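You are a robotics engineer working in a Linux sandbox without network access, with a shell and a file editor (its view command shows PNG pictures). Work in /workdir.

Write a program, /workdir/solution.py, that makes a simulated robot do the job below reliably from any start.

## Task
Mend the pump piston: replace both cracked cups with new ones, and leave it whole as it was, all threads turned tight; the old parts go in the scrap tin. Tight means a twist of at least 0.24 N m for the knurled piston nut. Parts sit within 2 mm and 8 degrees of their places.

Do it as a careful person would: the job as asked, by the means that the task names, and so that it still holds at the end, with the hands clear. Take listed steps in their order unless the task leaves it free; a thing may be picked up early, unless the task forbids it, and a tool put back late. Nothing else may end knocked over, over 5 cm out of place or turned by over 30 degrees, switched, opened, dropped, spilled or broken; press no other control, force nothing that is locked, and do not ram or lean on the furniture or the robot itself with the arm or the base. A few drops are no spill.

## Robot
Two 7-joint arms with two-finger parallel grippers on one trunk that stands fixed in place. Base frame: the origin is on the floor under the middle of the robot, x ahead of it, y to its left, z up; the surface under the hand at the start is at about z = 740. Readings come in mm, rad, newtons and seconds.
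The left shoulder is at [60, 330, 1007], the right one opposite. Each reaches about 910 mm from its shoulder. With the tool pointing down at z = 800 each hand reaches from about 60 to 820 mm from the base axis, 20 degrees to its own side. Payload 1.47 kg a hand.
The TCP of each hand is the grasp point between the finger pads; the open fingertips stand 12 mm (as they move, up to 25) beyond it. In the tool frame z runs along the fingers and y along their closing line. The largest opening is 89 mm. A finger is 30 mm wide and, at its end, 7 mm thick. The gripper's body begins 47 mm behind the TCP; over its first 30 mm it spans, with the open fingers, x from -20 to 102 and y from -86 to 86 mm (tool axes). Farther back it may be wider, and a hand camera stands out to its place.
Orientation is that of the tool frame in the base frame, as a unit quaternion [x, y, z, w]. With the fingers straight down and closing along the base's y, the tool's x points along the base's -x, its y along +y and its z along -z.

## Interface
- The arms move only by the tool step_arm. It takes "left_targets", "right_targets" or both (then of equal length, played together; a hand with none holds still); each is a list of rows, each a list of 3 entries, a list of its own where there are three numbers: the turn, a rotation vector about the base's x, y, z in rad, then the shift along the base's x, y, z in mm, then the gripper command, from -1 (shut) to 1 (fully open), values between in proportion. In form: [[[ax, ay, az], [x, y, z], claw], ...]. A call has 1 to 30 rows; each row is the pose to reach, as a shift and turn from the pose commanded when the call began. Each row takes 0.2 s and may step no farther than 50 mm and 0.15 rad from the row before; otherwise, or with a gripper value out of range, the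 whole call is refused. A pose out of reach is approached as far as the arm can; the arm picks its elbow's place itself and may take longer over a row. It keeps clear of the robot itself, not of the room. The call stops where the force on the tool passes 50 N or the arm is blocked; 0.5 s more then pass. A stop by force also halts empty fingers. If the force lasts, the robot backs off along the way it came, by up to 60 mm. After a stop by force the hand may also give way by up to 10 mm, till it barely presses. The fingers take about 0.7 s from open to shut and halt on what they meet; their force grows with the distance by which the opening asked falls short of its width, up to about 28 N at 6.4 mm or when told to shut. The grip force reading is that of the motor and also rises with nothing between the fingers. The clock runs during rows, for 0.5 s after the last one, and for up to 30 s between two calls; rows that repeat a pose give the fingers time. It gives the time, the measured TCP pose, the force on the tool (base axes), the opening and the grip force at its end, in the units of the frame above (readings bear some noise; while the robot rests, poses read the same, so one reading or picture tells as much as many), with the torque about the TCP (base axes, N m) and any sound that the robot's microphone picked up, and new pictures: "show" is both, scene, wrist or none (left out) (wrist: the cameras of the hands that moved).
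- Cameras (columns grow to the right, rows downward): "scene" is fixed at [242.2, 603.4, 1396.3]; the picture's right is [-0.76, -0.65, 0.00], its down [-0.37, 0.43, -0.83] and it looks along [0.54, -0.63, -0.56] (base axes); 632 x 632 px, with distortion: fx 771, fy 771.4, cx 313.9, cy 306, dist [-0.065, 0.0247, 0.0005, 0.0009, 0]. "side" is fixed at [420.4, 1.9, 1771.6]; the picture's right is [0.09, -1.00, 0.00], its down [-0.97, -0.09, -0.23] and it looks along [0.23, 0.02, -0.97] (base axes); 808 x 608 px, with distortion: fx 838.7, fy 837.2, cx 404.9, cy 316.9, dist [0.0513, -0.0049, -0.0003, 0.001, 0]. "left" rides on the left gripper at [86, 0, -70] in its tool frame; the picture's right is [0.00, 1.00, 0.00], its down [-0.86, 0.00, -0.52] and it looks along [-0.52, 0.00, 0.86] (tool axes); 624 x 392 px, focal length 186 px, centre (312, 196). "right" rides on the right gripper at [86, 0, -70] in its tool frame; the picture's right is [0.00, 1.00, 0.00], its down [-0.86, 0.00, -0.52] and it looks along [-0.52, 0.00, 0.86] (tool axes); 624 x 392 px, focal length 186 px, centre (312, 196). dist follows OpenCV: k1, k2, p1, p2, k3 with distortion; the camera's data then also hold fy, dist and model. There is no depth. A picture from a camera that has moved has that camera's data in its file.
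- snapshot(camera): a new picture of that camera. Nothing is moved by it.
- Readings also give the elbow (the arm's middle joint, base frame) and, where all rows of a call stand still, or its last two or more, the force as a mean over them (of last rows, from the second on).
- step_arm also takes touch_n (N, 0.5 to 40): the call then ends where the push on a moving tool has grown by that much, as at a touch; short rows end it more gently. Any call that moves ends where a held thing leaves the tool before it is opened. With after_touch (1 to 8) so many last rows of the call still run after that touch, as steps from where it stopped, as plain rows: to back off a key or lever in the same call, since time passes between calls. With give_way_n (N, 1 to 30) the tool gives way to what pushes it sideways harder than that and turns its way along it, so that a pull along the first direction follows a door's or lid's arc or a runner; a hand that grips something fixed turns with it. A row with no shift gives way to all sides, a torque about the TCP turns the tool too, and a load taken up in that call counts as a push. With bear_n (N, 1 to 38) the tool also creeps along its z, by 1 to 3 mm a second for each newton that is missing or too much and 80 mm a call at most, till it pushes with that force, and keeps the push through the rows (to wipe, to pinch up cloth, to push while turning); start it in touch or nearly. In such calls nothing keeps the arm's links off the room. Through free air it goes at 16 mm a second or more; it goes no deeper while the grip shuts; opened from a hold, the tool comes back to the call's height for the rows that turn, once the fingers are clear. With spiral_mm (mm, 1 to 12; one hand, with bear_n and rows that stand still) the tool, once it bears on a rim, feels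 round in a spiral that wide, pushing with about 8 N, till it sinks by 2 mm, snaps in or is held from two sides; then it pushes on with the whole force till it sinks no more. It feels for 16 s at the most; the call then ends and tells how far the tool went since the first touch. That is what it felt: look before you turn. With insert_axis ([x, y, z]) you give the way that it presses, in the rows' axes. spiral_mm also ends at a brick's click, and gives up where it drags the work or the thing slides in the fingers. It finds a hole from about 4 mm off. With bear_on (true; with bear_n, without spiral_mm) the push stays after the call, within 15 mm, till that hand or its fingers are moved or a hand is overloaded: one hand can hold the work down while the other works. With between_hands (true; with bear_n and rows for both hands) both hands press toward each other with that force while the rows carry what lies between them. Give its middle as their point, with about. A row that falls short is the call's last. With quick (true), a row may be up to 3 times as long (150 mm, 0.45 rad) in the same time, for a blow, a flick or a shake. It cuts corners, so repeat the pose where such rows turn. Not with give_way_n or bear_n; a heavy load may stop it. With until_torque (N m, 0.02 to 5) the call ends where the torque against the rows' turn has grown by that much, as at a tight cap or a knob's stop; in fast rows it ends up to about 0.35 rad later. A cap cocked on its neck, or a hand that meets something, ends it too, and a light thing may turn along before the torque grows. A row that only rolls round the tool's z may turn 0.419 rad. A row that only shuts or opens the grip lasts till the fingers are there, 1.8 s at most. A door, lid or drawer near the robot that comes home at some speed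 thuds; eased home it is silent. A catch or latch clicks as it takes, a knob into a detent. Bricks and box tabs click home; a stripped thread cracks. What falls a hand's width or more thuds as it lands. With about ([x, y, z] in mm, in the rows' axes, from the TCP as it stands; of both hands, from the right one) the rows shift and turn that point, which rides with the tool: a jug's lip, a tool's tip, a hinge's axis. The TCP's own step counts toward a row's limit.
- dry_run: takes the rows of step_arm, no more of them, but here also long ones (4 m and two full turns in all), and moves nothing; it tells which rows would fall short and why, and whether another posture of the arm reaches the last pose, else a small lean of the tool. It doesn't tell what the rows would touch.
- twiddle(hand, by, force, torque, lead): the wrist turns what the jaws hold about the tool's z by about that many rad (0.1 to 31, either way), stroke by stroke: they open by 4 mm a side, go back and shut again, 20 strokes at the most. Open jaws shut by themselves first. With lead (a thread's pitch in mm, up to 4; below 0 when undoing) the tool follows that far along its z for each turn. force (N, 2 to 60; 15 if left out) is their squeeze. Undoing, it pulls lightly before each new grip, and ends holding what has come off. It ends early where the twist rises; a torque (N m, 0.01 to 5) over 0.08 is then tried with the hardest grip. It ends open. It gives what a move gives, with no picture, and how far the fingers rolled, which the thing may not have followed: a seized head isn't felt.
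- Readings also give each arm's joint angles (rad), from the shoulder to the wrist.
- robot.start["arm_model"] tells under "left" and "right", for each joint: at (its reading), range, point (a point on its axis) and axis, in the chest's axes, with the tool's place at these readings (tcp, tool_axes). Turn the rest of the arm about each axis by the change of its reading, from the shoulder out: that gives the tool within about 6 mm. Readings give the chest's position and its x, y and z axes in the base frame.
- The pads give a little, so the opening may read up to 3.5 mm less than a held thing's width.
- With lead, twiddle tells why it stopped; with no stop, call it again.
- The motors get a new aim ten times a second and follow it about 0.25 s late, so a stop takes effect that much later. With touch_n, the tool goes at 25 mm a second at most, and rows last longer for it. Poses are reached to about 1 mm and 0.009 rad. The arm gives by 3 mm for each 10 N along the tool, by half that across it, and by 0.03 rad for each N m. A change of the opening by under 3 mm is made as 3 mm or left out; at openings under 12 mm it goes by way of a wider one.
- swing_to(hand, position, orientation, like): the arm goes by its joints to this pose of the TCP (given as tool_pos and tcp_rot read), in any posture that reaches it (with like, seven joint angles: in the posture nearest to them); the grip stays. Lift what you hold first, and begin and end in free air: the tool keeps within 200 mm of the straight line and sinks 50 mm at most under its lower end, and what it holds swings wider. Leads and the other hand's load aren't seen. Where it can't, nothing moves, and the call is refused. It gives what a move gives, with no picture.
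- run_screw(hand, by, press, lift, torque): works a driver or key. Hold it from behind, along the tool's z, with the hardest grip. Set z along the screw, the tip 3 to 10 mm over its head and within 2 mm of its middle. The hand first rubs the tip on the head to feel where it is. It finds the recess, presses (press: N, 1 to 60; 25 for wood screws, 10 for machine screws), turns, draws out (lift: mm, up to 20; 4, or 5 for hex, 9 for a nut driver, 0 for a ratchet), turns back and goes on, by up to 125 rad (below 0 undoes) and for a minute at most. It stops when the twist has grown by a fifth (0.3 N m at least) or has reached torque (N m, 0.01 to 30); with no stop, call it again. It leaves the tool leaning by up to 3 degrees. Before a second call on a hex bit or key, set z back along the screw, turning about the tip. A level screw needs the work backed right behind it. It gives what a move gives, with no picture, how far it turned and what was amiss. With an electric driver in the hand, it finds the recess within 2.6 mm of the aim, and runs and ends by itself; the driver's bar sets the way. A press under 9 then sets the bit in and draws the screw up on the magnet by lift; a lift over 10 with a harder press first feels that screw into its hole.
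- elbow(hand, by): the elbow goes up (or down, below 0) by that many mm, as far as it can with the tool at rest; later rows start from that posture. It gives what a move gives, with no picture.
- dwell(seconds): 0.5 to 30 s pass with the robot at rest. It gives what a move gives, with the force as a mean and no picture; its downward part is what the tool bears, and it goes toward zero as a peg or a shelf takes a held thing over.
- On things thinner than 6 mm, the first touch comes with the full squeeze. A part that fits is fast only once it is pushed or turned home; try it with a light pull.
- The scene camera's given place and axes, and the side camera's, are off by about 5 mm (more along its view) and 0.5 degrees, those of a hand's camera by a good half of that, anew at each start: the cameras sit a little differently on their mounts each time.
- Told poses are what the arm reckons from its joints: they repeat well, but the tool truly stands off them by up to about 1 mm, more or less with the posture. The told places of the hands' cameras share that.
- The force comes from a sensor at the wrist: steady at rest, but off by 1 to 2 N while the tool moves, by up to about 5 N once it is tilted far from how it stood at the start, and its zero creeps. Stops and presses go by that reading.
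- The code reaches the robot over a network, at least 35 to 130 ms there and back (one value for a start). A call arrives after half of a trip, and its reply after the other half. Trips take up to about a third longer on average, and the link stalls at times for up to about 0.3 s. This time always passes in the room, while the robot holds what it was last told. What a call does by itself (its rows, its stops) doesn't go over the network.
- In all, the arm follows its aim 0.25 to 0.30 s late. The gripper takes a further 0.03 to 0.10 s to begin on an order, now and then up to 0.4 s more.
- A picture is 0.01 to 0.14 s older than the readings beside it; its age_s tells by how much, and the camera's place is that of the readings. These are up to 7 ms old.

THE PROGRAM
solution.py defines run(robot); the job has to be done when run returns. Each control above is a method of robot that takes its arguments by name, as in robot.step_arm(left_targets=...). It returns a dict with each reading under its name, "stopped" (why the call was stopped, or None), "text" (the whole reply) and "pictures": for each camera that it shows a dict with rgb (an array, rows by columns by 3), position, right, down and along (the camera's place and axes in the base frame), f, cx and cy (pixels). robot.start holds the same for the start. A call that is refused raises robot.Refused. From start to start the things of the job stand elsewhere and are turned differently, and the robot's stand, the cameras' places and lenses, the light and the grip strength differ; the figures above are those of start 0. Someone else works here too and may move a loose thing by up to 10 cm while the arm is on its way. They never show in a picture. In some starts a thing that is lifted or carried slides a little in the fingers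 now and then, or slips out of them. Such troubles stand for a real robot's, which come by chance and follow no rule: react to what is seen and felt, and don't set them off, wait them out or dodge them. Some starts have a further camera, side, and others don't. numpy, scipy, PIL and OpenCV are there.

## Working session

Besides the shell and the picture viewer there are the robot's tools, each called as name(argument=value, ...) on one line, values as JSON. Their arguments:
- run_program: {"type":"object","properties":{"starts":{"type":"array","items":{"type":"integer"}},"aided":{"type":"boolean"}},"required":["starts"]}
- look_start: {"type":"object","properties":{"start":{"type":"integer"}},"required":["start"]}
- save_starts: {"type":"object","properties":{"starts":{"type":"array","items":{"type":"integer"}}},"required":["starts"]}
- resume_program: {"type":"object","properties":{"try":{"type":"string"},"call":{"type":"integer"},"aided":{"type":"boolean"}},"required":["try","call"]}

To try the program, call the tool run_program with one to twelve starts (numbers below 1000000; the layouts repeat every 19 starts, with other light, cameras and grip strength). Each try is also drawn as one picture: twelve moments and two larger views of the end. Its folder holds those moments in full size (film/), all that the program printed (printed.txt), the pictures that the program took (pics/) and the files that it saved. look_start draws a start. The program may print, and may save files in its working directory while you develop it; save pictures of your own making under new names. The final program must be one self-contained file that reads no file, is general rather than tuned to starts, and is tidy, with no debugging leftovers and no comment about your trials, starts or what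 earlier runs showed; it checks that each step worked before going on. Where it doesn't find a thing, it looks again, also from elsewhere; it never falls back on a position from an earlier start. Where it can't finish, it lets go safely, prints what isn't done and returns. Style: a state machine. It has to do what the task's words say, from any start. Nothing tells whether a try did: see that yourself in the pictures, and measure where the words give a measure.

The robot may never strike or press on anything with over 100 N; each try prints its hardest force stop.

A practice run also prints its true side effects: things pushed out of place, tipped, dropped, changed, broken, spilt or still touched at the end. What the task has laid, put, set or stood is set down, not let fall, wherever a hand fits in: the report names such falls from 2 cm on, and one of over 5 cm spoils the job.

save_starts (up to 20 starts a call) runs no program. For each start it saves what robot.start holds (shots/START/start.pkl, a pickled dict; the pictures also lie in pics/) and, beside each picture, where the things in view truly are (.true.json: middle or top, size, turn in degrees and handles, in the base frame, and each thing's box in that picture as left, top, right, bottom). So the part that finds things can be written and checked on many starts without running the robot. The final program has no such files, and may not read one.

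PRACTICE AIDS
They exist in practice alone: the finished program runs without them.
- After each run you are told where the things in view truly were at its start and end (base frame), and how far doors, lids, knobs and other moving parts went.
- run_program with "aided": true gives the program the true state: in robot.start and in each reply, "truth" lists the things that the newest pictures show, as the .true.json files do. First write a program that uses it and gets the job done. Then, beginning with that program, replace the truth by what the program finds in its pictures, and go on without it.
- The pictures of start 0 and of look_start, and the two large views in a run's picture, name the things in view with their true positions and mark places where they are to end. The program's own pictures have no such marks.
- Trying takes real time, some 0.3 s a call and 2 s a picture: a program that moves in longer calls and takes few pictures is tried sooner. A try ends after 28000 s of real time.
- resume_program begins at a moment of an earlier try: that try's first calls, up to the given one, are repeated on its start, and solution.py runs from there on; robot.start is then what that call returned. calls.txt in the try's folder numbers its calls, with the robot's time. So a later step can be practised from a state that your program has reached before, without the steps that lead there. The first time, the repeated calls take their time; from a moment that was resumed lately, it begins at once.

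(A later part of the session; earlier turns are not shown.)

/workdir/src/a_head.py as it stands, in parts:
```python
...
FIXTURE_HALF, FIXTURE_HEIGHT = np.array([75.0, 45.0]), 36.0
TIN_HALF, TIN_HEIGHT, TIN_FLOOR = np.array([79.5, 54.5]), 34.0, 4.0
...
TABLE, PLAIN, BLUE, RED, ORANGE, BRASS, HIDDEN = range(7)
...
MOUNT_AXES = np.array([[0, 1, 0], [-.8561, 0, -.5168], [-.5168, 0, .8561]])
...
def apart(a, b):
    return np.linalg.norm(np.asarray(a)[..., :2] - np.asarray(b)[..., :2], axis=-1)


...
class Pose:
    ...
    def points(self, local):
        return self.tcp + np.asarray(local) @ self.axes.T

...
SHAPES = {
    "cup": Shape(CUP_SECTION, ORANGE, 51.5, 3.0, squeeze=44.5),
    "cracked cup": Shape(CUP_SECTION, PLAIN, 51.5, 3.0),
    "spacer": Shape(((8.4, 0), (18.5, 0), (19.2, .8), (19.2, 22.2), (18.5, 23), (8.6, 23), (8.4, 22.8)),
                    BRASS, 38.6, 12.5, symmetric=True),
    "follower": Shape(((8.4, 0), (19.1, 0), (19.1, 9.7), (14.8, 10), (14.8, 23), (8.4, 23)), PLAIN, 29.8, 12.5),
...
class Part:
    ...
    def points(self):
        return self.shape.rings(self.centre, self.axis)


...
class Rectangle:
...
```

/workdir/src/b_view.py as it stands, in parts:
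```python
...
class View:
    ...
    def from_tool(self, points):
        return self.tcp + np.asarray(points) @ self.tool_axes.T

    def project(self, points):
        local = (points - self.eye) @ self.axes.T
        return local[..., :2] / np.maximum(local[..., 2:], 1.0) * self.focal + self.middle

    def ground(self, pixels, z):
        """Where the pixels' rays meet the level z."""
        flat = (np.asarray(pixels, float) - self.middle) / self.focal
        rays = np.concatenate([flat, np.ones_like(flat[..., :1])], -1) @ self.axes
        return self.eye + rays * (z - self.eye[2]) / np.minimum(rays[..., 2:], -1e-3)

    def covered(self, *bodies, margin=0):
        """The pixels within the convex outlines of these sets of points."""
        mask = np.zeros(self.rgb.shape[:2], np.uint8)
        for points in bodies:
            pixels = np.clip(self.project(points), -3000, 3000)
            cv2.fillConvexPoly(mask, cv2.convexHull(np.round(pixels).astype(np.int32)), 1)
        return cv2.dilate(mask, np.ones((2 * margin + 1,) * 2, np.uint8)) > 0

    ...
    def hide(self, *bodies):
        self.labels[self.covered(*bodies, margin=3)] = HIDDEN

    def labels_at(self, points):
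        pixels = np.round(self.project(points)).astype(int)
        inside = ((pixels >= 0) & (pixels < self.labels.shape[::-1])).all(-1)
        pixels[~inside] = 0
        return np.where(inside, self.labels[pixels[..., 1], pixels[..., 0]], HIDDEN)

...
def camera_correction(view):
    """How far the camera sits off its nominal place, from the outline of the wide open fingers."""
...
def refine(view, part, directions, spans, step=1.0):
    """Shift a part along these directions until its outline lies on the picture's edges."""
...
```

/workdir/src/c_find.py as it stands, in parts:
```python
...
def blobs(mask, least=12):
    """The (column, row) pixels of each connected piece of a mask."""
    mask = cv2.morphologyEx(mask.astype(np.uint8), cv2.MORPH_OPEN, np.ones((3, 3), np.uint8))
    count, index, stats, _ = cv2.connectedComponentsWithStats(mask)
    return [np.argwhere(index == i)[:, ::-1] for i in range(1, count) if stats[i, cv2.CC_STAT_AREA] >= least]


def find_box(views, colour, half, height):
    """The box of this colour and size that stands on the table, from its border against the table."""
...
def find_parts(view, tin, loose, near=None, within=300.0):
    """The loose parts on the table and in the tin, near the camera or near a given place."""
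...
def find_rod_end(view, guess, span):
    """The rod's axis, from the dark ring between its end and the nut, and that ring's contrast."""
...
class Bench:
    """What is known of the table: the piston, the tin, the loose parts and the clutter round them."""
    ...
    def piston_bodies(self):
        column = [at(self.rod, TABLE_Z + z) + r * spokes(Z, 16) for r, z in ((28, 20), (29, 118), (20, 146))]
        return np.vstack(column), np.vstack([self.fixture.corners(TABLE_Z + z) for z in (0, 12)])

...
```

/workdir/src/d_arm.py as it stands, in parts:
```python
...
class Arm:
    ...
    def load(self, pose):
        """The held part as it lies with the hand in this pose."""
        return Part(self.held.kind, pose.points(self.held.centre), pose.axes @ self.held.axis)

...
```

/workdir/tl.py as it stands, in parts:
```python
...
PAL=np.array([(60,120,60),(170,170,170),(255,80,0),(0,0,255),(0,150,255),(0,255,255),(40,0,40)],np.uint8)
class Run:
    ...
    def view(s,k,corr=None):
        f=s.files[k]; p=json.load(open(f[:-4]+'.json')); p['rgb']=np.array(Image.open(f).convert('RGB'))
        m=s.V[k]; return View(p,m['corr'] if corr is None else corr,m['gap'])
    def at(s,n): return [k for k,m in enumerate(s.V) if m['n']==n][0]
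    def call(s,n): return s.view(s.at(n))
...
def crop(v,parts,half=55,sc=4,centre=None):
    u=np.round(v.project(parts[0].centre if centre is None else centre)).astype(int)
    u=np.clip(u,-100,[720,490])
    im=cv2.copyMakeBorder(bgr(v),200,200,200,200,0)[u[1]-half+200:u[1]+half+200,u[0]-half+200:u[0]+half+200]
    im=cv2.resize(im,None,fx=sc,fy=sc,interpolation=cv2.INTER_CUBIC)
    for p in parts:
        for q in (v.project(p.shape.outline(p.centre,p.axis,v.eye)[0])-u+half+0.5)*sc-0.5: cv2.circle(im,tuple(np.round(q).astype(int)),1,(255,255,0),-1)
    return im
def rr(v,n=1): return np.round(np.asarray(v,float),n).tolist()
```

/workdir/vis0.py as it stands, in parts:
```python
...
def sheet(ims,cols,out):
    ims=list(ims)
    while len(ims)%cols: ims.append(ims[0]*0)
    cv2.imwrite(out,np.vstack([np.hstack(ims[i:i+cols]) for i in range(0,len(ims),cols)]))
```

```bash
cd /workdir && awk '/^== screw_on/{f=1} f' runs/010_start6/log.txt | grep -v BENCH | cut -c1-330 | sed -n '1,14p;34,60p'; grep -h twid runs/010_start{5,7}/log.txt | cut -c1-420; grep -hE "touch_n': 4\} stopped|spiral" runs/010_start*/log.txt | cut -c1-125
```

```text
== screw_on ['cup', 'spacer', 'cup', 'follower', 'nut'] owed 0 doubt None
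 338 t=503.0 r step n1 d=[0.0, 0.0, 13.1] w=0.00 p=[648.0, -10.0, 919.2] F=[-0.1, 0.1, -0.3] Tz=-0.01 g=49.7/0.1 j7=-2.57 el=1175   
 339 t=504.1 r step n2 d=[0.9, -0.1, 0.0] w=0.00 p=[649.2, -10.5, 919.6] F=[-0.2, 0.2, 0.0] Tz=-0.01 g=49.7/0.0 j7=-2.56 el=1174   
 340 t=505.1 r step n1 d=[0.0, 0.0, 0.0] w=0.00 p=[649.1, -10.5, 919.6] F=[-0.1, 0.2, 0.2] Tz=-0.01 g=65.5/0.0 j7=-2.56 el=1174   
 341 look right
  ROD nut 129.0 (np.float64(141.0), np.float64(0.7246333551643817)) TRUE knurled piston nut [650.0, -10.0, 887.0] tilt 0 z [879.0, 894.0]
 342 t=506.6 r step n3 d=[0.0, 0.0, -13.3] w=0.17 p=[649.1, -10.1, 906.2] F=[-0.2, 0.0, 0.1] Tz=-0.01 g=65.5/0.0 j7=-2.73 el=1174   
 343 t=507.8 r step n1 d=[0.0, 0.0, 0.0] w=0.00 p=[649.1, -10.0, 906.4] F=[-0.2, 0.2, 0.1] Tz=-0.01 g=35.9/27.6 j7=-2.73 el=1174   
 344 t=511.3 r step n14 d=[-0.0, -0.0, -1.5] w=5.24 p=[649.8, -10.8, 905.2] F=[1.1, -0.9, 0.0] Tz=-0.02 g=35.6/27.8 j7=2.26 el=1132 {'until_torque': 0.25}  
 345 t=512.3 r step n1 d=[0.0, 0.0, 0.0] w=0.00 p=[649.4, -10.2, 905.3] F=[0.0, -0.1, -0.2] Tz=-0.01 g=49.1/0.1 j7=2.26 el=1132   
 346 t=515.8 r step n14 d=[0.0, 0.0, 0.0] w=5.24 p=[649.4, -10.3, 905.6] F=[-0.2, 0.1, -0.1] Tz=-0.01 g=49.1/0.1 j7=-2.73 el=1175   
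 347 t=516.8 r step n2 d=[0.0, 0.0, 0.0] w=0.00 p=[649.3, -10.3, 905.3] F=[-0.2, 0.2, -0.1] Tz=-0.01 g=49.1/0.0 j7=-2.72 el=1175   
 348 t=518.1 r step n1 d=[0.0, 0.0, 0.0] w=0.00 p=[649.4, -10.2, 905.4] F=[-0.3, 0.5, 0.1] Tz=-0.01 g=35.9/28.0 j7=-2.72 el=1175   
 349 t=521.5 r step n14 d=[-0.0, -0.0, -1.5] w=5.24 p=[649.7, -10.7, 904.0] F=[1.2, -0.5, 0.1] Tz=-0.02 g=35.9/27.9 j7=2.26 el=1131 {'until_torque': 0.25}  
 369 t=563.2 r step n14 d=[-0.0, -0.0, -1.5] w=5.24 p=[649.6, -10.6, 897.6] F=[0.0, -0.5, -0.3] Tz=0.03 g=35.1/28.5 j7=2.26 el=1131 {'until_torque': 0.25}  
 370 t=564.2 r step n1 d=[0.0, 0.0, 0.0] w=0.00 p=[649.4, -10.2, 897.8] F=[-0.1, 0.1, -0.2] Tz=0.0 g=49.7/0.1 j7=2.27 el=1131   
 371 t=567.7 r step n14 d=[0.0, 0.0, 0.0] w=5.24 p=[649.5, -10.3, 897.7] F=[-0.5, 0.2, 0.2] Tz=0.0 g=49.7/0.1 j7=-2.74 el=1173   
 372 t=568.7 r step n2 d=[0.0, 0.0, 0.0] w=0.00 p=[649.5, -10.3, 897.6] F=[0.0, -0.2, -0.2] Tz=-0.01 g=49.7/0.2 j7=-2.74 el=1173   
 373 t=570.0 r step n1 d=[0.0, 0.0, 0.0] w=0.00 p=[649.3, -10.3, 897.4] F=[-0.4, -0.1, 0.1] Tz=0.0 g=35.9/27.4 j7=-2.74 el=1173   
 374 t=571.6 r step n5 d=[-0.0, -0.0, -0.4] w=1.62 p=[650.2, -9.8, 897.3] F=[2.8, 2.7, -0.1] Tz=0.03 g=35.9/28.3 j7=-1.21 el=1163 {'until_torque': 0.25}  
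 375 t=573.1 r step n1 d=[0.0, 0.0, 0.0] w=0.00 p=[650.2, -9.8, 897.4] F=[-0.1, -0.2, -0.2] Tz=-0.01 g=49.1/0.1 j7=-1.21 el=1163   
== tighten ['cup', 'spacer', 'cup', 'follower', 'nut'] owed 0 doubt None
 376 t=575.6 r step n9 d=[0.0, 0.0, -1.0] w=1.00 p=[649.3, -10.8, 895.5] F=[-0.6, -0.2, -0.3] Tz=0.0 g=49.1/0.1 j7=-0.26 el=1156   
 377 t=602.5 r twid n1 d=[0.0, 0.0, 0.0] w=0.00 p=[650.4, -10.2, 895.4] F=[-0.4, 0.0, -0.2] Tz=-0.01 g=52.8/0.0 j7=0.77 el=1164 {'hand': 'right', 'by': 9.42477796076938, 'force': 14, 'torque': 0.36, 'lead': 1.75} the twist at the wrist rose to the torque asked for ['fingers rolled: 4.643', 'strokes: 4']
 378 t=603.5 r step n1 d=[0.0, 0.0, 24.3] w=0.00 p=[650.1, -10.1, 920.0] F=[-0.1, 0.1, 0.0] Tz=-0.01 g=52.8/0.1 j7=0.78 el=1168   
 379 t=608.5 r step n22 d=[-0.9, 0.2, 0.0] w=2.77 p=[649.1, -10.4, 920.0] F=[-0.6, -0.3, -0.7] Tz=-0.01 g=52.8/0.0 j7=-1.83 el=1180   
 380 t=610.3 r step n6 d=[-0.2, 0.0, 0.0] w=0.63 p=[648.8, -10.0, 919.8] F=[-0.4, -0.1, -0.3] Tz=-0.01 g=52.8/0.1 j7=-2.43 el=1180   
 381 t=611.4 r step n1 d=[0.0, 0.0, 0.0] w=0.00 p=[648.9, -10.0, 919.9] F=[-0.2, -0.3, -0.1] Tz=-0.01 g=66.0/0.0 j7=-2.43 el=1180   
 382 look right
  ROD nut 129.0 (np.float64(130.6), np.float64(0.7500136322423383)) TRUE knurled piston nut [650.0, -10.0, 876.0] tilt 0 z [869.0, 884.0]
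== inspect ['cup', 'spacer', 'cup', 'follower', 'nut'] owed 0 doubt None
 383 t=612.5 r step n1 d=[0.0, 0.0, 16.3] w=0.00 p=[648.9, -10.0, 935.4] F=[-0.3, -0.2, -0.3] Tz=-0.01 g=66.0/0.1 j7=-2.43 el=1181   
 384 t=616.3 r step n12 d=[-339.3, -320.1, 64.0] w=0.32 p=[310.1, -330.0, 999.4] F=[-0.1, -0.2, 0.0] Tz=-0.01 g=66.0/0.1 j7=-2.49 el=1243   
 332 t=549.5 r twid n1 d=[0.0, 0.0, 0.0] w=0.00 p=[599.6, -109.1, 895.4] F=[0.1, 0.1, 0.2] Tz=-0.01 g=53.6/0.1 j7=0.91 el=1234 {'hand': 'right', 'by': 9.42477796076938, 'force': 14, 'torque': 0.36, 'lead': 1.75} the twist at the wrist rose to the torque asked for ['fingers rolled: 5.219', 'strokes: 4']
 392 t=624.6 r twid n1 d=[0.0, 0.0, 0.0] w=0.00 p=[649.0, -8.6, 894.4] F=[0.5, 0.0, 0.0] Tz=0.0 g=52.8/0.0 j7=0.79 el=1171 {'hand': 'right', 'by': 9.42477796076938, 'force': 14, 'torque': 0.36, 'lead': 1.75} the twist at the wrist rose to the torque asked for ['fingers rolled: 4.747', 'strokes: 5']
 204 t=294.5 r step n4 d=[0.0, 0.0, -12.0] w=0.00 p=[600.8, -112.9, 841.0] F=[0.7, 0.4, 0.2] Tz=-0.01 g=47.9/9.3 j7=-2.76 el=
 198 t=305.8 r step n4 d=[0.0, 0.0, -12.0] w=0.00 p=[600.4, -109.5, 841.3] F=[-0.5, 0.3, 0.0] Tz=-0.01 g=48.3/13.3 j7=-2.67 e
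 217 t=329.6 r step n22 d=[0.0, 0.0, -64.9] w=0.00 p=[599.6, -109.2, 888.4] F=[1.0, -0.1, -2.5] Tz=-0.01 g=37.1/28.0 j7=-2.64
 218 t=350.9 r step n3 d=[0.0, 0.0, 0.0] w=0.00 p=[600.6, -109.0, 854.5] F=[-2.7, -5.6, 3.1] Tz=-0.06 g=37.1/28.1 j7=-2.62 el
 237 t=382.7 r step n17 d=[0.0, 0.0, -50.7] w=0.00 p=[600.4, -109.7, 867.8] F=[-0.3, 0.4, 0.3] Tz=-0.01 g=48.0/10.7 j7=-2.62 
 256 t=406.3 r step n16 d=[0.0, 0.0, -46.7] w=0.00 p=[599.8, -109.3, 882.8] F=[-0.1, 0.7, 0.0] Tz=-0.01 g=28.5/28.2 j7=-2.62 
 291 t=446.9 r step n9 d=[0.0, 0.0, -13.5] w=0.00 p=[600.0, -109.6, 906.4] F=[0.0, -0.2, -0.1] Tz=-0.03 g=35.5/28.2 j7=-2.60 
 231 t=353.5 r step n4 d=[0.0, 0.0, -12.0] w=0.00 p=[649.3, -10.0, 840.0] F=[-0.3, -0.3, 0.4] Tz=0.0 g=48.1/7.9 j7=-2.60 el=1
 255 t=385.2 r step n3 d=[0.0, 0.0, -8.8] w=0.00 p=[649.6, -9.6, 854.8] F=[-0.2, -0.1, -2.1] Tz=0.0 g=37.7/27.8 j7=-2.58 el=1
 297 t=453.9 r step n17 d=[0.0, 0.0, -50.7] w=0.00 p=[648.7, -9.8, 867.3] F=[-0.3, -0.2, 0.7] Tz=0.0 g=48.1/7.8 j7=-2.60 el=1
 316 t=477.3 r step n16 d=[0.0, 0.0, -46.7] w=0.00 p=[650.1, -9.6, 883.6] F=[-0.4, 0.1, -0.4] Tz=0.0 g=29.1/28.7 j7=-2.57 el=
 336 t=501.2 r step n9 d=[0.0, 0.0, -13.5] w=0.00 p=[648.4, -9.9, 906.6] F=[-0.2, -0.1, 0.0] Tz=-0.03 g=35.6/28.2 j7=-2.57 el
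 251 t=380.5 r step n4 d=[0.0, 0.0, -12.0] w=0.00 p=[648.3, -8.4, 840.2] F=[1.6, -0.2, 0.0] Tz=0.0 g=50.4/18.0 j7=-2.53 el=11
 270 t=405.3 r step n22 d=[0.0, 0.0, -64.9] w=0.00 p=[648.4, -8.3, 870.4] F=[0.7, -1.7, -1.8] Tz=0.0 g=37.2/28.2 j7=-2.53 el=
 271 t=413.1 r step n3 d=[0.0, 0.0, 0.0] w=0.00 p=[647.9, -9.0, 855.8] F=[1.5, -0.5, -1.3] Tz=0.0 g=37.2/28.0 j7=-2.53 el=117
 292 t=439.0 r step n17 d=[0.0, 0.0, -50.7] w=0.00 p=[648.8, -8.1, 886.8] F=[2.7, 1.0, 1.3] Tz=0.01 g=47.2/8.5 j7=-2.50 el=11
 293 t=442.6 r step n3 d=[0.0, 0.0, 0.0] w=0.00 p=[650.5, -7.8, 866.9] F=[-0.1, -0.1, 1.1] Tz=0.0 g=50.4/16.6 j7=-2.51 el=116
 313 t=467.2 r step n16 d=[0.0, 0.0, -46.7] w=0.00 p=[649.0, -9.0, 883.3] F=[1.8, 0.3, -1.0] Tz=0.01 g=29.2/27.7 j7=-2.50 el=
 351 t=512.1 r step n9 d=[0.0, 0.0, -13.5] w=0.00 p=[649.1, -8.8, 907.0] F=[0.5, -0.7, 0.4] Tz=0.0 g=35.6/28.3 j7=-2.44 el=11
```

```bash
cd /workdir && cat > t6.py <<'EOF'
from tl import *
ims=[]
for s in (16,0,2,3,4,5,6,7,9,14,15,18):
    R=Run(f'runs/010_start{s}'); rod=R.meta['rod']
    ks=[k for k,m in enumerate(R.V) if m['state']=='find_rod'][:5]
    if s==16: ks=ks[:1]+[k for k,m in enumerate(R.V) if m['state']=='find_rod'][2:6]
    o=[]
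    for k in ks:
        v=R.view(k); p,c=find_rod_end(v,rod+(2,-2,0),12); o.append(f'{rr(p[:2]-rod[:2])} {c:.2f}')
        if s in(16,3): ims.append(crop(v,[],half=35,sc=5,centre=at(rod,883.7)))
    print(s,o)
sheet(ims,5,'/tmp/a.png')
EOF
python t6.py
```

```text
16 ['[-0.9, -0.0] 0.09', '[-0.5, 0.1] 0.24', '[-0.2, 0.2] 0.34', '[0.4, 0.0] 0.38', '[0.4, -0.4] 0.32']
0 ['[-0.3, -0.1] 0.39', '[-0.6, -0.2] 0.35', '[0.0, -0.6] 0.40', '[0.5, -0.1] 0.40', '[0.1, 1.0] 0.38']
2 ['[0.5, -0.3] 0.37', '[0.4, -0.1] 0.34', '[0.0, -0.3] 0.37', '[-0.5, -0.3] 0.40', '[0.0, 0.3] 0.39']
3 ['[0.0, -0.1] 0.38', '[-1.0, -0.3] 0.38', '[0.2, -0.6] 0.40', '[0.3, 0.4] 0.40', '[0.4, 0.9] 0.38']
4 ['[0.9, 0.1] 0.33', '[0.5, 0.3] 0.40', '[0.1, -0.3] 0.40', '[-0.9, -0.2] 0.40', '[0.2, 0.1] 0.40']
5 ['[-0.1, 0.4] 0.31', '[-0.3, 0.0] 0.32', '[0.2, 0.4] 0.35', '[-0.0, -0.1] 0.40', '[0.1, -0.2] 0.39']
6 ['[0.0, -0.4] 0.31', '[0.2, -0.2] 0.32', '[-0.2, -0.1] 0.31', '[-0.5, -0.1] 0.40', '[0.5, 0.4] 0.36']
7 ['[0.2, -0.1] 0.33', '[-0.1, -0.4] 0.37', '[-0.2, 0.2] 0.40', '[0.1, 0.1] 0.40', '[0.1, 0.1] 0.39']
9 ['[0.2, 0.2] 0.19', '[-0.2, 0.2] 0.27', '[0.0, -0.1] 0.36', '[0.0, -0.2] 0.40', '[0.2, 0.1] 0.36']
14 ['[-0.2, -0.3] 0.28', '[-0.6, -0.2] 0.26', '[0.5, -0.4] 0.40', '[0.5, -0.2] 0.40', '[-0.4, 0.8] 0.29']
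15 ['[-0.8, 1.0] 0.22', '[-1.9, 0.8] 0.23', '[0.0, 2.1] 0.29', '[2.0, -0.3] 0.40', '[-0.1, -2.5] 0.38']
18 ['[-0.1, -0.5] 0.29', '[-1.0, 0.0] 0.29', '[-0.0, -0.3] 0.40', '[1.0, -0.0] 0.40', '[-0.0, 0.4] 0.29']
```

View /tmp/a.png

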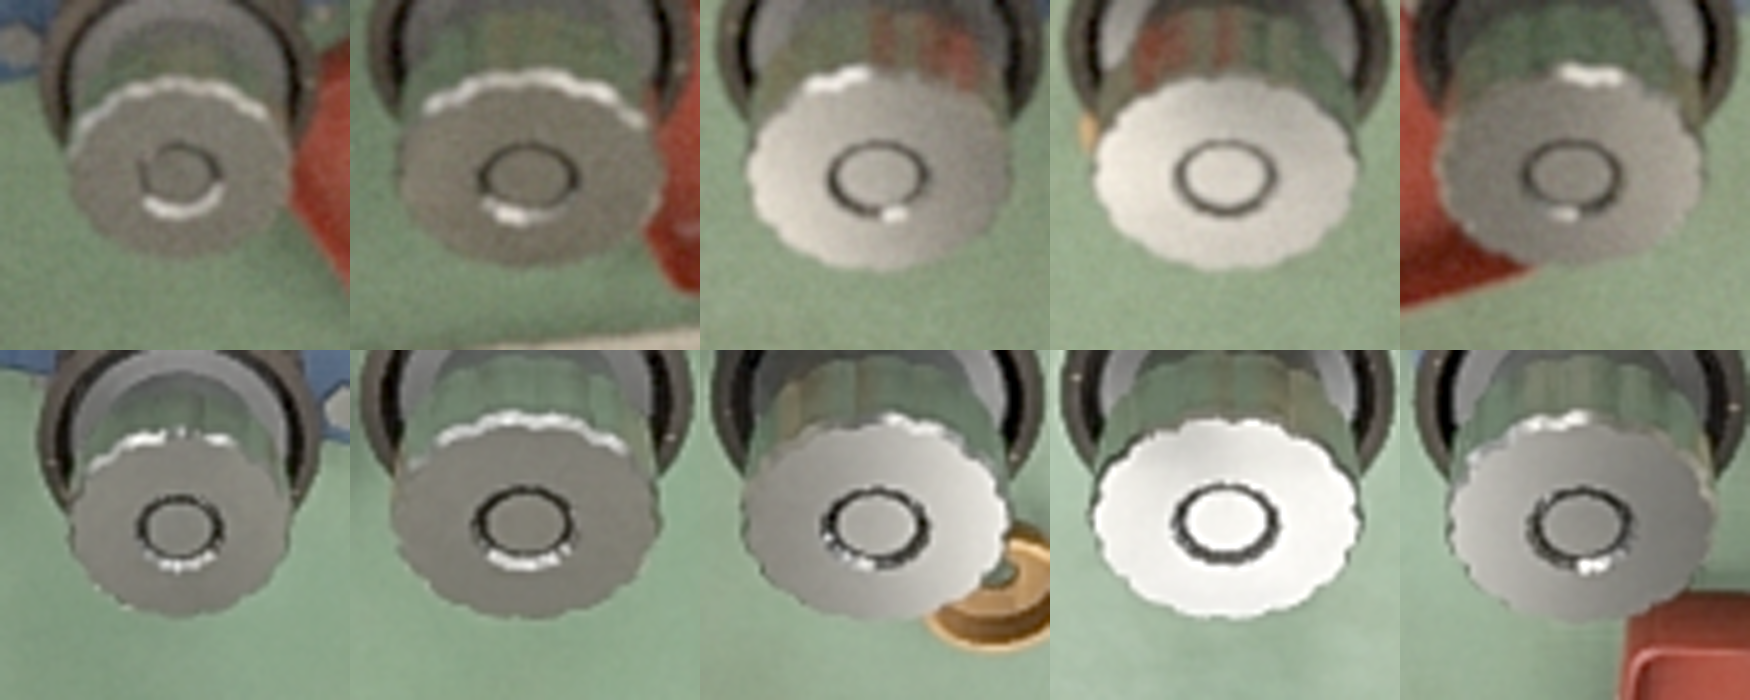

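```bash
cd /workdir && for s in 0 2 3 4 5 6 7 9 14 15 16 18; do echo -n "$s: "; grep -hE "touch_n': 3\}" runs/010_start$s/log.txt | sed -E 's/.* ([lr]) step.*p=\[([^]]*)\].*g=([0-9.]+).*/\1 \2 g\3/' | awk '{printf "%s %s(%s)  ",$1,$4,$5}'; echo; done; python - <<'EOF'
import pickle,glob
for s in range(19):
    p=pickle.load(open(f'/workdir/shots/{s}/start.pkl','rb')); print(s,p['chest position'],p['chest axes'][0],end=' | ')
EOF
cat > t6.py <<'EOF'
from tl import *
for s in (15,3,18):
    R=Run(f'runs/010_start{s}')
    for k,m in enumerate(R.V[:12]):
        if m['gap']>88:
            c,q=camera_correction(R.view(k,np.zeros(3))); print(s,m['n'],m['hand'],rr(MOUNT_AXES@c),round(q),rr(MOUNT_AXES@m['corr']))
EOF
echo; python t6.py
```

```text
0: l 768.0(g35.6)  l 777.5(g28.8)  l 766.1(g50.4)  
2: r 767.9(g35.7)  r 776.7(g29.7)  r 769.4(g50.7)  r 776.3(g38.4)  
3: l 777.8(g28.9)  l 765.9(g50.3)  
4: r 768.1(g35.5)  r 778.1(g29.2)  r 769.5(g50.3)  r 776.8(g37.8)  r 765.5(g50.3)  
5: r 777.5(g28.5)  r 769.6(g51.2)  r 776.7(g37.1)  r 769.1(g51.2)  
6: r 767.4(g35.6)  r 776.7(g29.1)  r 770.0(g50.4)  r 776.2(g38.0)  r 770.4(g50.4)  l 765.7(g47.6)  l 765.5(g48.1)  
7: r 776.9(g29.2)  r 769.0(g50.4)  r 777.1(g37.2)  r 769.8(g50.4)  l 765.7(g48.0)  
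9: r 768.4(g35.5)  r 776.8(g29.6)  r 769.0(g50.8)  r 776.1(g38.4)  r 766.0(g50.8)  
14: l 768.1(g35.7)  l 777.3(g28.3)  l 765.3(g50.4)  
15: r 763.8(g36.0)  r 777.4(g28.3)  r 768.8(g51.1)  r 777.3(g37.1)  r 769.4(g50.4)  
16: r 767.2(g35.7)  r 777.2(g28.8)  r 765.5(g50.8)  
18: l 767.7(g36.0)  l 777.4(g28.8)  l 764.6(g51.6)  
0 [0.0, 0.2, 1007.0] [1.0, 0.0004, 0.0] | 1 [0.1, 0.0, 1007.0] [1.0, 0.0004, 0.0] | 2 [-0.1, -0.1, 1007.0] [1.0, 0.0, 0.0] | 3 [-0.0, -0.3, 1007.2] [1.0, 0.0004, 0.0] | 4 [-0.0, -0.0, 1006.9] [1.0, 0.0004, 0.0] | 5 [0.0, 0.0, 1007.0] [1.0, 0.0004, 0.0] | 6 [-0.0, -0.1, 1007.1] [1.0, 0.0, 0.0] | 7 [0.1, -0.1, 1006.7] [1.0, 0.0, 0.0] | 8 [-0.1, 0.0, 1007.1] [1.0, 0.0004, 0.0] | 9 [0.0, 0.0, 1006.9] [1.0, 0.0, 0.0] | 10 [-0.0, 0.1, 1006.9] [1.0, 0.0004, 0.0] | 11 [0.1, 0.1, 1006.9] [1.0, 0.0004, 0.0] | 12 [-0.0, 0.0, 1006.9] [1.0, 0.0004, 0.0] | 13 [0.1, -0.0, 1007.1] [1.0, 0.0004, 0.0] | 14 [0.1, 0.0, 1007.1] [1.0, 0.0, 0.0] | 15 [-0.1, -0.0, 1007.1] [1.0, 0.0004, 0.0] | 16 [0.1, 0.1, 1007.1] [1.0, 0.0004, 0.0] | 17 [-0.1, -0.1, 1007.1] [1.0, 0.0004, 0.0] | 18 [-0.1, 0.1, 1007.0] [1.0, 0.0004, 0.0] | 
15 7 left [-1.0, 2.3, -0.4] 72 [0.0, 0.0, 0.0]
15 8 left [-1.0, 2.3, -0.4] 64 [-1.0, 2.3, -0.4]
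15 11 left [-0.9, 2.3, -0.3] 59 [-1.0, 2.3, -0.4]
15 15 right [-0.5, -3.6, -5.2] 40 [0.0, 0.0, 0.0]
15 16 right [-0.5, -3.6, -5.2] 40 [-0.5, -3.6, -5.2]
15 19 right [-0.5, -3.6, -5.2] 47 [-0.5, -3.6, -5.2]
15 21 right [-0.4, -3.6, -5.2] 38 [-0.5, -3.6, -5.2]
15 23 right [-0.5, -3.7, -5.2] 34 [-0.5, -3.6, -5.2]
15 25 right [-0.5, -3.6, -5.2] 33 [-0.5, -3.6, -5.2]
15 27 right [-0.5, -3.6, -5.2] 48 [-0.5, -3.6, -5.2]
15 29 right [-0.5, -3.6, -5.2] 57 [-0.5, -3.6, -5.2]
15 33 right [-0.4, -3.6, -5.1] 34 [-0.5, -1.8, -4.1]
3 7 left [1.0, 2.6, 3.1] 49 [0.0, 0.0, 0.0]
3 8 left [1.0, 2.7, 3.1] 54 [1.0, 2.6, 3.1]
3 11 left [1.1, 2.6, 3.2] 59 [1.0, 2.6, 3.1]
3 15 right [-1.6, 2.0, 0.0] 68 [0.0, 0.0, 0.0]
3 16 right [-1.6, 2.1, 0.1] 59 [-1.6, 2.0, 0.0]
3 19 right [-1.7, 2.1, 0.1] 71 [-1.6, 2.0, 0.0]
3 22 left [1.1, 2.7, 3.2] 52 [1.0, 2.6, 3.1]
3 24 left [1.0, 2.6, 3.1] 49 [1.0, 2.6, 3.1]
3 26 left [1.0, 2.6, 3.1] 61 [1.0, 2.6, 3.1]
3 28 left [1.0, 2.6, 3.1] 72 [1.0, 2.6, 3.1]
3 30 left [1.0, 2.6, 3.2] 54 [1.0, 2.6, 3.1]
3 34 left [1.1, 2.7, 3.2] 52 [1.0, 3.2, 3.5]
18 7 left [3.4, -2.5, -1.9] 55 [0.0, 0.0, 0.0]
18 8 left [3.4, -2.5, -1.9] 60 [3.4, -2.5, -1.9]
18 11 left [3.4, -2.6, -2.0] 60 [3.4, -2.5, -1.9]
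18 15 right [-0.3, 1.7, -2.0] 57 [0.0, 0.0, 0.0]
18 16 right [-0.3, 1.7, -1.9] 59 [-0.3, 1.7, -2.0]
18 19 right [-0.4, 1.8, -1.8] 57 [-0.3, 1.7, -2.0]
18 22 left [3.4, -2.5, -1.9] 47 [3.4, -2.5, -1.9]
18 24 left [3.4, -2.5, -1.8] 59 [3.4, -2.5, -1.9]
18 26 left [3.4, -2.6, -1.8] 68 [3.4, -2.5, -1.9]
18 28 left [3.4, -2.6, -1.8] 66 [3.4, -2.5, -1.9]
18 30 left [3.4, -2.6, -1.9] 56 [3.4, -2.5, -1.9]
18 34 left [3.4, -2.5, -1.9] 52 [3.2, -1.9, -1.6]
```

```bash
cd /workdir && nproc && cat > ev.py <<'EOF'
"""ev.py run-prefixes: finder against truth"""
from tl import *
from multiprocessing import Pool
from collections import Counter,defaultdict
cv2.setNumThreads(1)
KIND={'new cup':'cup','cracked cup':'cracked cup','piston spacer':'spacer','piston follower':'follower','knurled piston nut':'nut'}
def ori(kind,tilt): 
    o='up' if tilt<30 else 'down' if tilt>150 else 'side'
    return 'up' if o=='down' and kind in('nut','spacer') else o
def one(d):
    R=Run(d); out=[]; b=Bench(); b.rod=R.meta['rod']; b.fixture=Rectangle(*R.meta['fixture'],FIXTURE_HALF)
    for k,m in enumerate(R.V):
        if not m['corr'].any(): continue
        v=R.view(k); v.hide(*b.piston_bodies())
        if m['held'] is not None: v.hide(v.from_tool(Part(*m['held']).points()))
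        b.tin=find_box([v],RED,TIN_HALF,TIN_HEIGHT) or b.tin
        T=[t for t in m['truth'] if t['name'] in KIND and t['centre'][2]<790 and (m['held'] is None or np.linalg.norm(np.array(t['centre'])-v.tcp)>45)]
        F=find_parts(v,b,list(SHAPES),None,450) if hasattr(b,'floor_at') else find_parts(v,b.tin,list(SHAPES),None,450)
        used=set()
        for t in T:
            kind=KIND[t['name']]; c=np.array(t['centre'],float)
            vis=np.mean(v.labels_at(Part(kind,c,Z).points())!=HIDDEN); dist=np.linalg.norm(c-v.eye)
            f=[p for p in F if apart(p.centre,c)<28]
            if f: p=f[0]; used.add(id(p)); out.append((d,m['n'],(kind,ori(kind,t['tilt'])),(p.kind,ori(p.kind,np.degrees(np.arccos(p.axis[2])))),p.score,apart(p.centre,c),vis,dist,c))
            elif apart(c,v.eye)<440: out.append((d,m['n'],(kind,ori(kind,t['tilt'])),None,0,0,vis,dist,c))
        out+=[(d,m['n'],None,(p.kind,round(p.axis[2])),p.score,0,1,np.linalg.norm(p.centre-v.eye),p.centre) for p in F if id(p) not in used and not any('centre' in t and apart(t['centre'],p.centre)<28 for t in m['truth'] if t['name'] in KIND)]
    return out
if __name__=='__main__':
    D=sorted(sum([glob.glob(f'runs/{a}*') for a in sys.argv[1:]],[]))
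    O=sum(Pool(os.cpu_count()).map(one,D),[]); pickle.dump(O,open('ev.pkl','wb'))
    G=defaultdict(list)
    for o in O: G[(str(o[2]),str(o[3]),'full' if o[6]>.9 else 'part')].append(o)
    for k,g in sorted(G.items()):
        if k[2]=='part' and (k[1]=='None' or k[0]==k[1]): continue
        s=np.array([o[4:8] for o in g]); print(*k,len(g),'score',rr(np.percentile(s[:,0],(5,50,100)),2),'err',rr(np.percentile(s[:,1],(50,95))),'dist',rr(np.percentile(s[:,3],(0,50)),0),'' if k[0]==k[1] else [(o[0][5:],o[1]) for o in sorted(g,key=lambda o:-o[4])[:2]])
EOF
time python ev.py 009 010
```

```text
2
('cracked cup', 'up') ('cracked cup', 'down') full 4 score [0.87, 0.9, 0.97] err [1.0, 1.1] dist [272.0, 285.0] [('010_start14', 186), ('009_start1', 439)]
('cracked cup', 'up') ('cracked cup', 'up') full 345 score [0.75, 0.86, 0.98] err [1.3, 4.8] dist [128.0, 370.0] 
('cracked cup', 'up') ('follower', 'side') part 2 score [0.55, 0.58, 0.63] err [4.8, 5.6] dist [311.0, 357.0] [('009_start1', 480), ('010_start5', 176)]
('cracked cup', 'up') ('nut', 'up') part 2 score [0.58, 0.58, 0.59] err [11.9, 15.3] dist [316.0, 376.0] [('010_start5', 162), ('010_start6', 325)]
('cracked cup', 'up') None full 21 score [0.0, 0.0, 0.0] err [0.0, 0.0] dist [150.0, 402.0] [('009_start1', 197), ('009_start1', 259)]
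('cup', 'up') ('cup', 'down') full 1 score [0.61, 0.61, 0.61] err [1.2, 1.2] dist [265.0, 265.0] [('010_start4', 109)]
('cup', 'up') ('cup', 'down') part 3 score [0.72, 0.81, 0.88] err [2.1, 4.9] dist [348.0, 394.0] [('010_start4', 8), ('010_start4', 116)]
('cup', 'up') ('cup', 'side') full 13 score [0.62, 0.71, 0.75] err [19.3, 22.8] dist [314.0, 376.0] [('010_start9', 109), ('010_start2', 109)]
('cup', 'up') ('cup', 'side') part 6 score [0.51, 0.58, 0.68] err [20.4, 23.5] dist [228.0, 301.0] [('010_start9', 152), ('010_start2', 111)]
('cup', 'up') ('cup', 'up') full 547 score [0.69, 0.93, 1.0] err [1.5, 4.4] dist [139.0, 319.0] 
('follower', 'up') ('cracked cup', 'down') part 1 score [0.87, 0.87, 0.87] err [1.8, 1.8] dist [263.0, 263.0] [('010_start3', 130)]
('follower', 'up') ('follower', 'down') full 7 score [0.88, 0.89, 0.91] err [1.3, 1.5] dist [270.0, 275.0] [('009_start1', 264), ('010_start3', 151)]
('follower', 'up') ('follower', 'down') part 3 score [0.8, 0.8, 0.83] err [2.4, 5.7] dist [249.0, 268.0] [('010_start15', 208), ('010_start5', 174)]
('follower', 'up') ('follower', 'up') full 192 score [0.81, 0.89, 0.98] err [1.2, 5.2] dist [124.0, 273.0] 
('follower', 'up') ('nut', 'up') part 1 score [0.72, 0.72, 0.72] err [2.1, 2.1] dist [227.0, 227.0] [('010_start6', 291)]
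('nut', 'up') ('follower', 'down') full 15 score [0.85, 0.86, 0.91] err [2.6, 5.3] dist [273.0, 293.0] [('009_start1', 376), ('010_start9', 190)]
('nut', 'up') ('follower', 'up') full 5 score [0.87, 0.88, 0.96] err [1.2, 4.1] dist [265.0, 273.0] [('010_start15', 238), ('009_start1', 385)]
('nut', 'up') ('nut', 'up') full 343 score [0.76, 0.89, 0.98] err [1.3, 4.6] dist [130.0, 271.0] 
('nut', 'up') None full 1 score [0.0, 0.0, 0.0] err [0.0, 0.0] dist [262.0, 262.0] [('010_start0', 122)]
('spacer', 'side') ('spacer', 'side') full 11 score [0.65, 0.69, 0.77] err [3.4, 4.0] dist [158.0, 264.0] 
('spacer', 'up') ('cup', 'down') full 2 score [0.87, 0.9, 0.93] err [2.5, 2.8] dist [265.0, 266.0] [('010_start6', 228), ('010_start6', 183)]
('spacer', 'up') ('cup', 'down') part 2 score [0.86, 0.88, 0.9] err [2.3, 2.5] dist [251.0, 251.0] [('010_start6', 235), ('010_start6', 176)]
('spacer', 'up') ('spacer', 'side') part 1 score [0.54, 0.54, 0.54] err [12.2, 12.2] dist [208.0, 208.0] [('010_start7', 198)]
('spacer', 'up') ('spacer', 'up') full 73 score [0.79, 0.9, 1.0] err [1.4, 3.2] dist [121.0, 294.0] 
None ('cracked cup', -1) full 1 score [0.49, 0.49, 0.49] err [0.0, 0.0] dist [398.0, 398.0] [('009_start1', 351)]
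None ('cracked cup', 0) full 2 score [0.54, 0.57, 0.6] err [0.0, 0.0] dist [368.0, 370.0] [('010_start7', 244), ('010_start6', 291)]
None ('cracked cup', 1) full 17 score [0.75, 0.83, 0.89] err [0.0, 0.0] dist [403.0, 428.0] [('009_start1', 346), ('009_start1', 337)]
None ('cup', 1) full 1 score [0.46, 0.46, 0.46] err [0.0, 0.0] dist [304.0, 304.0] [('010_start6', 131)]
None ('follower', -1) full 3 score [0.82, 0.83, 0.85] err [0.0, 0.0] dist [251.0, 251.0] [('009_start1', 331), ('009_start1', 340)]
None ('follower', 0) full 8 score [0.5, 0.57, 0.6] err [0.0, 0.0] dist [388.0, 397.0] [('010_start7', 286), ('010_start6', 224)]
None ('follower', 1) full 1 score [0.46, 0.46, 0.46] err [0.0, 0.0] dist [482.0, 482.0] [('010_start3', 16)]
None ('nut', 0) full 15 score [0.51, 0.62, 0.65] err [0.0, 0.0] dist [416.0, 468.0] [('010_start5', 135), ('010_start5', 261)]
None ('nut', 1) full 9 score [0.5, 0.81, 0.88] err [0.0, 0.0] dist [147.0, 349.0] [('009_start1', 328), ('009_start1', 337)]
real	2m16.614s
user	4m11.170s
sys	0m4.553s
```

```bash
cd /workdir && cat > t7.py <<'EOF'
from tl import *
O=pickle.load(open('ev.pkl','rb')); ims=[];labs=[]
for d,n in [('010_start9',109),('010_start2',109),('010_start5',135),('010_start7',286),('010_start14',186),('010_start3',130),('010_start6',228),('009_start1',376),('010_start15',238),('010_start15',231)]:
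    R=Run('runs/'+d); v=R.call(n)
    b=Bench(); b.rod=R.meta['rod']; b.fixture=Rectangle(*R.meta['fixture'],FIXTURE_HALF); v.hide(*b.piston_bodies())
    o=[o for o in O if o[0]=='runs/'+d and o[1]==n and o[3] is not None and (o[2]!=o[3] or n==231)][0]
    F=find_parts(v,find_box([v],RED,TIN_HALF,TIN_HEIGHT),list(SHAPES),o[8],40)
    ims.append(crop(v,F,half=32,sc=5,centre=o[8])); v.rgb=PAL[v.labels][...,::-1].astype(np.float32); labs.append(cv2.resize(crop(v,[],half=32,sc=5,centre=o[8]),(320,320)))
sheet(ims[:5]+labs[:5]+ims[5:]+labs[5:],5,'/tmp/a.png')
EOF
python t7.py
```

```text
(no output)
```

View /tmp/a.png

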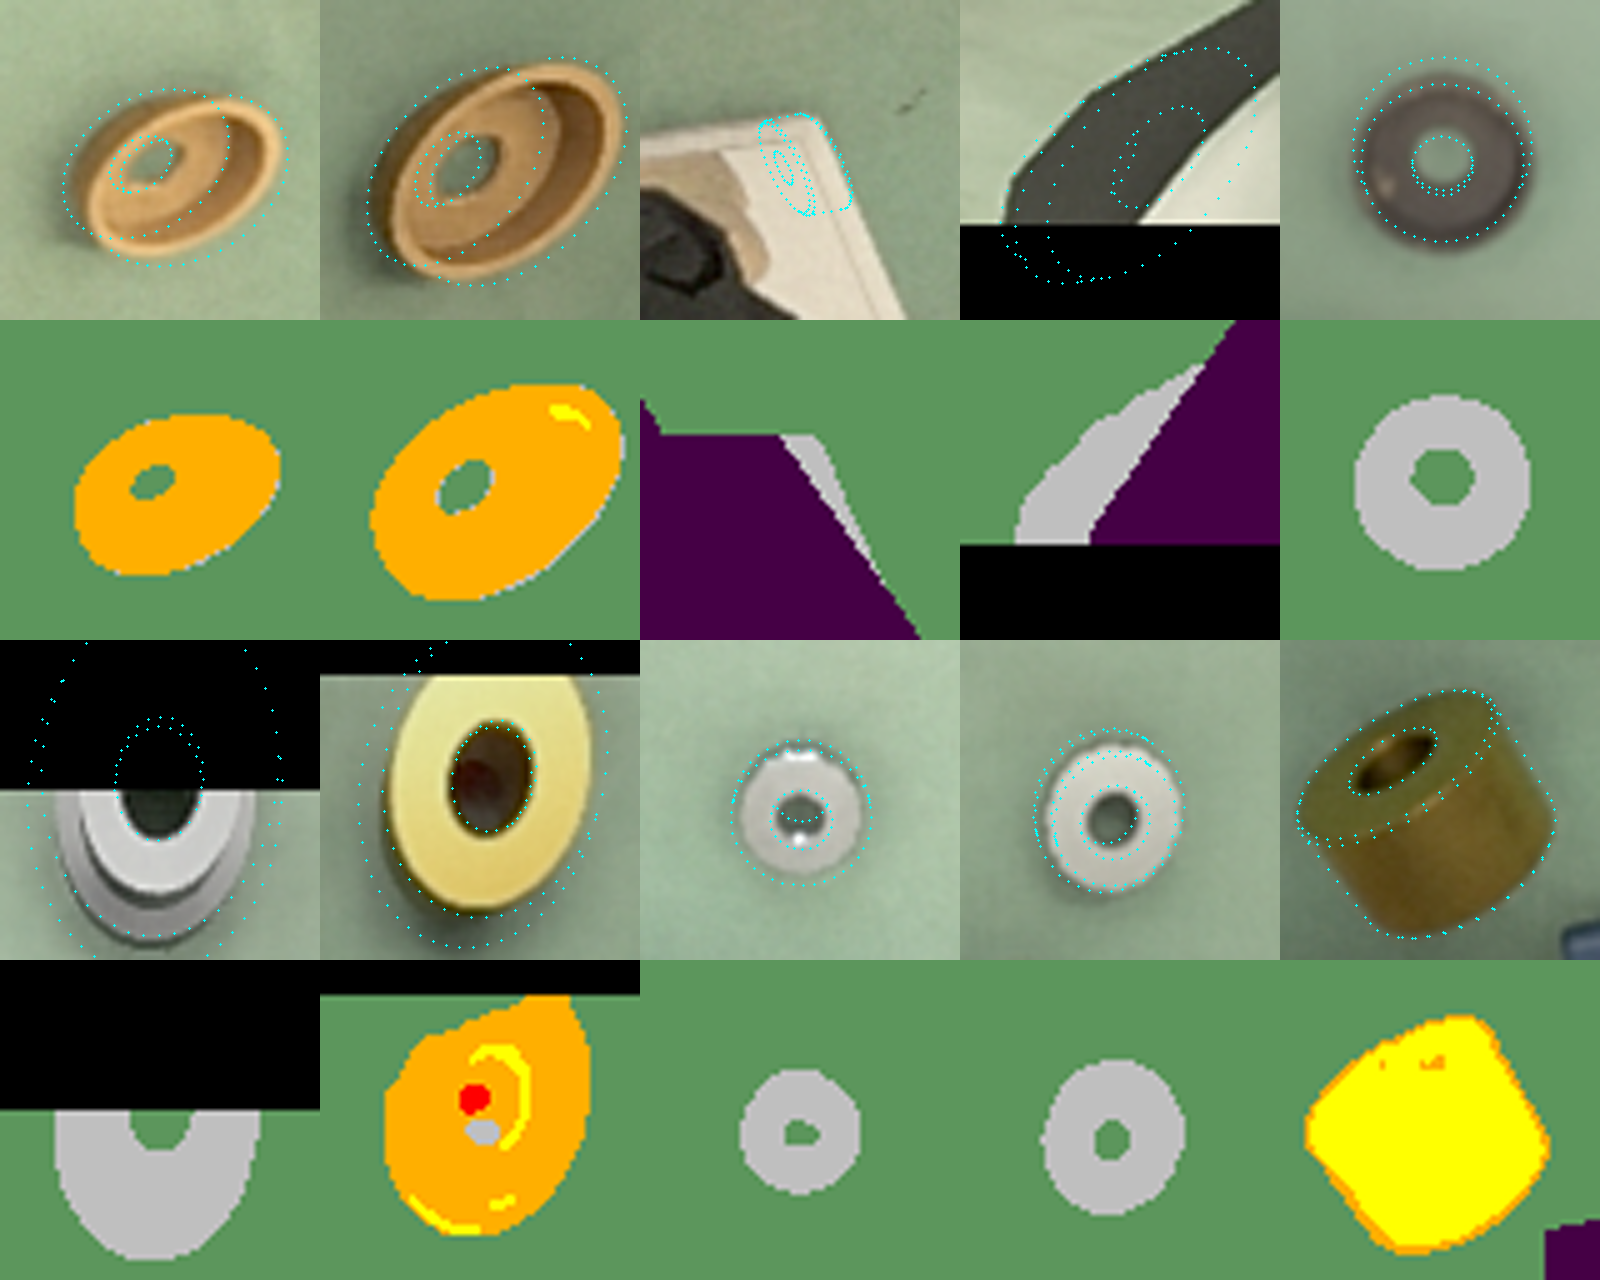

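```bash
cd /workdir && cat > t8.py <<'EOF'
from tl import *
for d,n,c in [('010_start9',109,(683,229,747.5)),('010_start2',109,(599,219,747.5))]:
    R=Run('runs/'+d); v=R.call(n); c=np.array(c)
    warm=np.isin(v.labels,(ORANGE,BRASS)); px=min(blobs(warm,40),key=lambda p:np.linalg.norm(p.mean(0)-v.project(c)))
    p=Part('cup',v.ground(px.mean(0),747.5),Z); print(rr(p.centre),len(px),v.covered(p.points()).sum(),rr(px.mean(0)))
    f=refine(v,p,(X,Y),(7,7)); print(rr(f.centre),f.score,v.covered(f.points(),margin=1)[px[:,1],px[:,0]].mean())
    f=refine(v,Part('cup',c,Z),(X,Y),(1,1)); print(rr(f.centre),f.score)
EOF
python t8.py
```

```text
[687.0, 234.0, 747.5] 959 1049 [475.5, 182.2]
[684.7, 228.2, 747.5] 0.6198830409356725 1.0
[684.7, 228.2, 747.5] 0.6104651162790697
[601.1, 222.9, 747.5] 1486 1654 [487.0, 127.5]
[600.4, 216.3, 747.5] 0.5953757225433526 0.9952893674293405
[600.5, 216.6, 747.5] 0.6011560693641619
```

```bash
cd /workdir && cat > t8.py <<'EOF'
from tl import *
ims=[]
for d,n,c,kind in [('010_start9',109,(683,229,747.5),'cup'),('010_start2',109,(599,219,747.5),'cup'),('009_start1',225,(753,186,747.5),'cup'),('009_start1',204,(540,119,747.5),'cup'),('010_start0',143,(520,-80,747.5),'cracked cup'),('009_start1',285,(500,20,751.5),'follower'),('009_start1',305,(520,-81,747.5),'nut'),('009_start1',225,(580,-181,751.5),'spacer')]:
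    R=Run('runs/'+d)
    if kind=='cup' and n==225: n=185
    v=R.call(n); c=np.array(c)
    f=refine(v,Part(kind,c,Z),(X,Y),(4,4)); print(n,rr(f.centre),f.score)
    ims.append(crop(v,[f],half=40,sc=6))
sheet(ims,4,'/tmp/a.png')
EOF
python t8.py
```

```text
109 [684.7, 228.2, 747.5] 0.6198830409356725
109 [600.4, 216.4, 747.5] 0.5953757225433526
185 [753.4, 185.7, 747.5] 0.9653179190751445
204 [540.9, 118.7, 747.5] 0.9425287356321839
143 [520.3, -79.2, 747.5] 0.8971428571428571
285 [501.5, 19.8, 751.5] 0.9424460431654677
305 [520.8, -81.4, 747.5] 0.7905405405405406
225 [580.3, -181.2, 751.5] 0.8343558282208589
```

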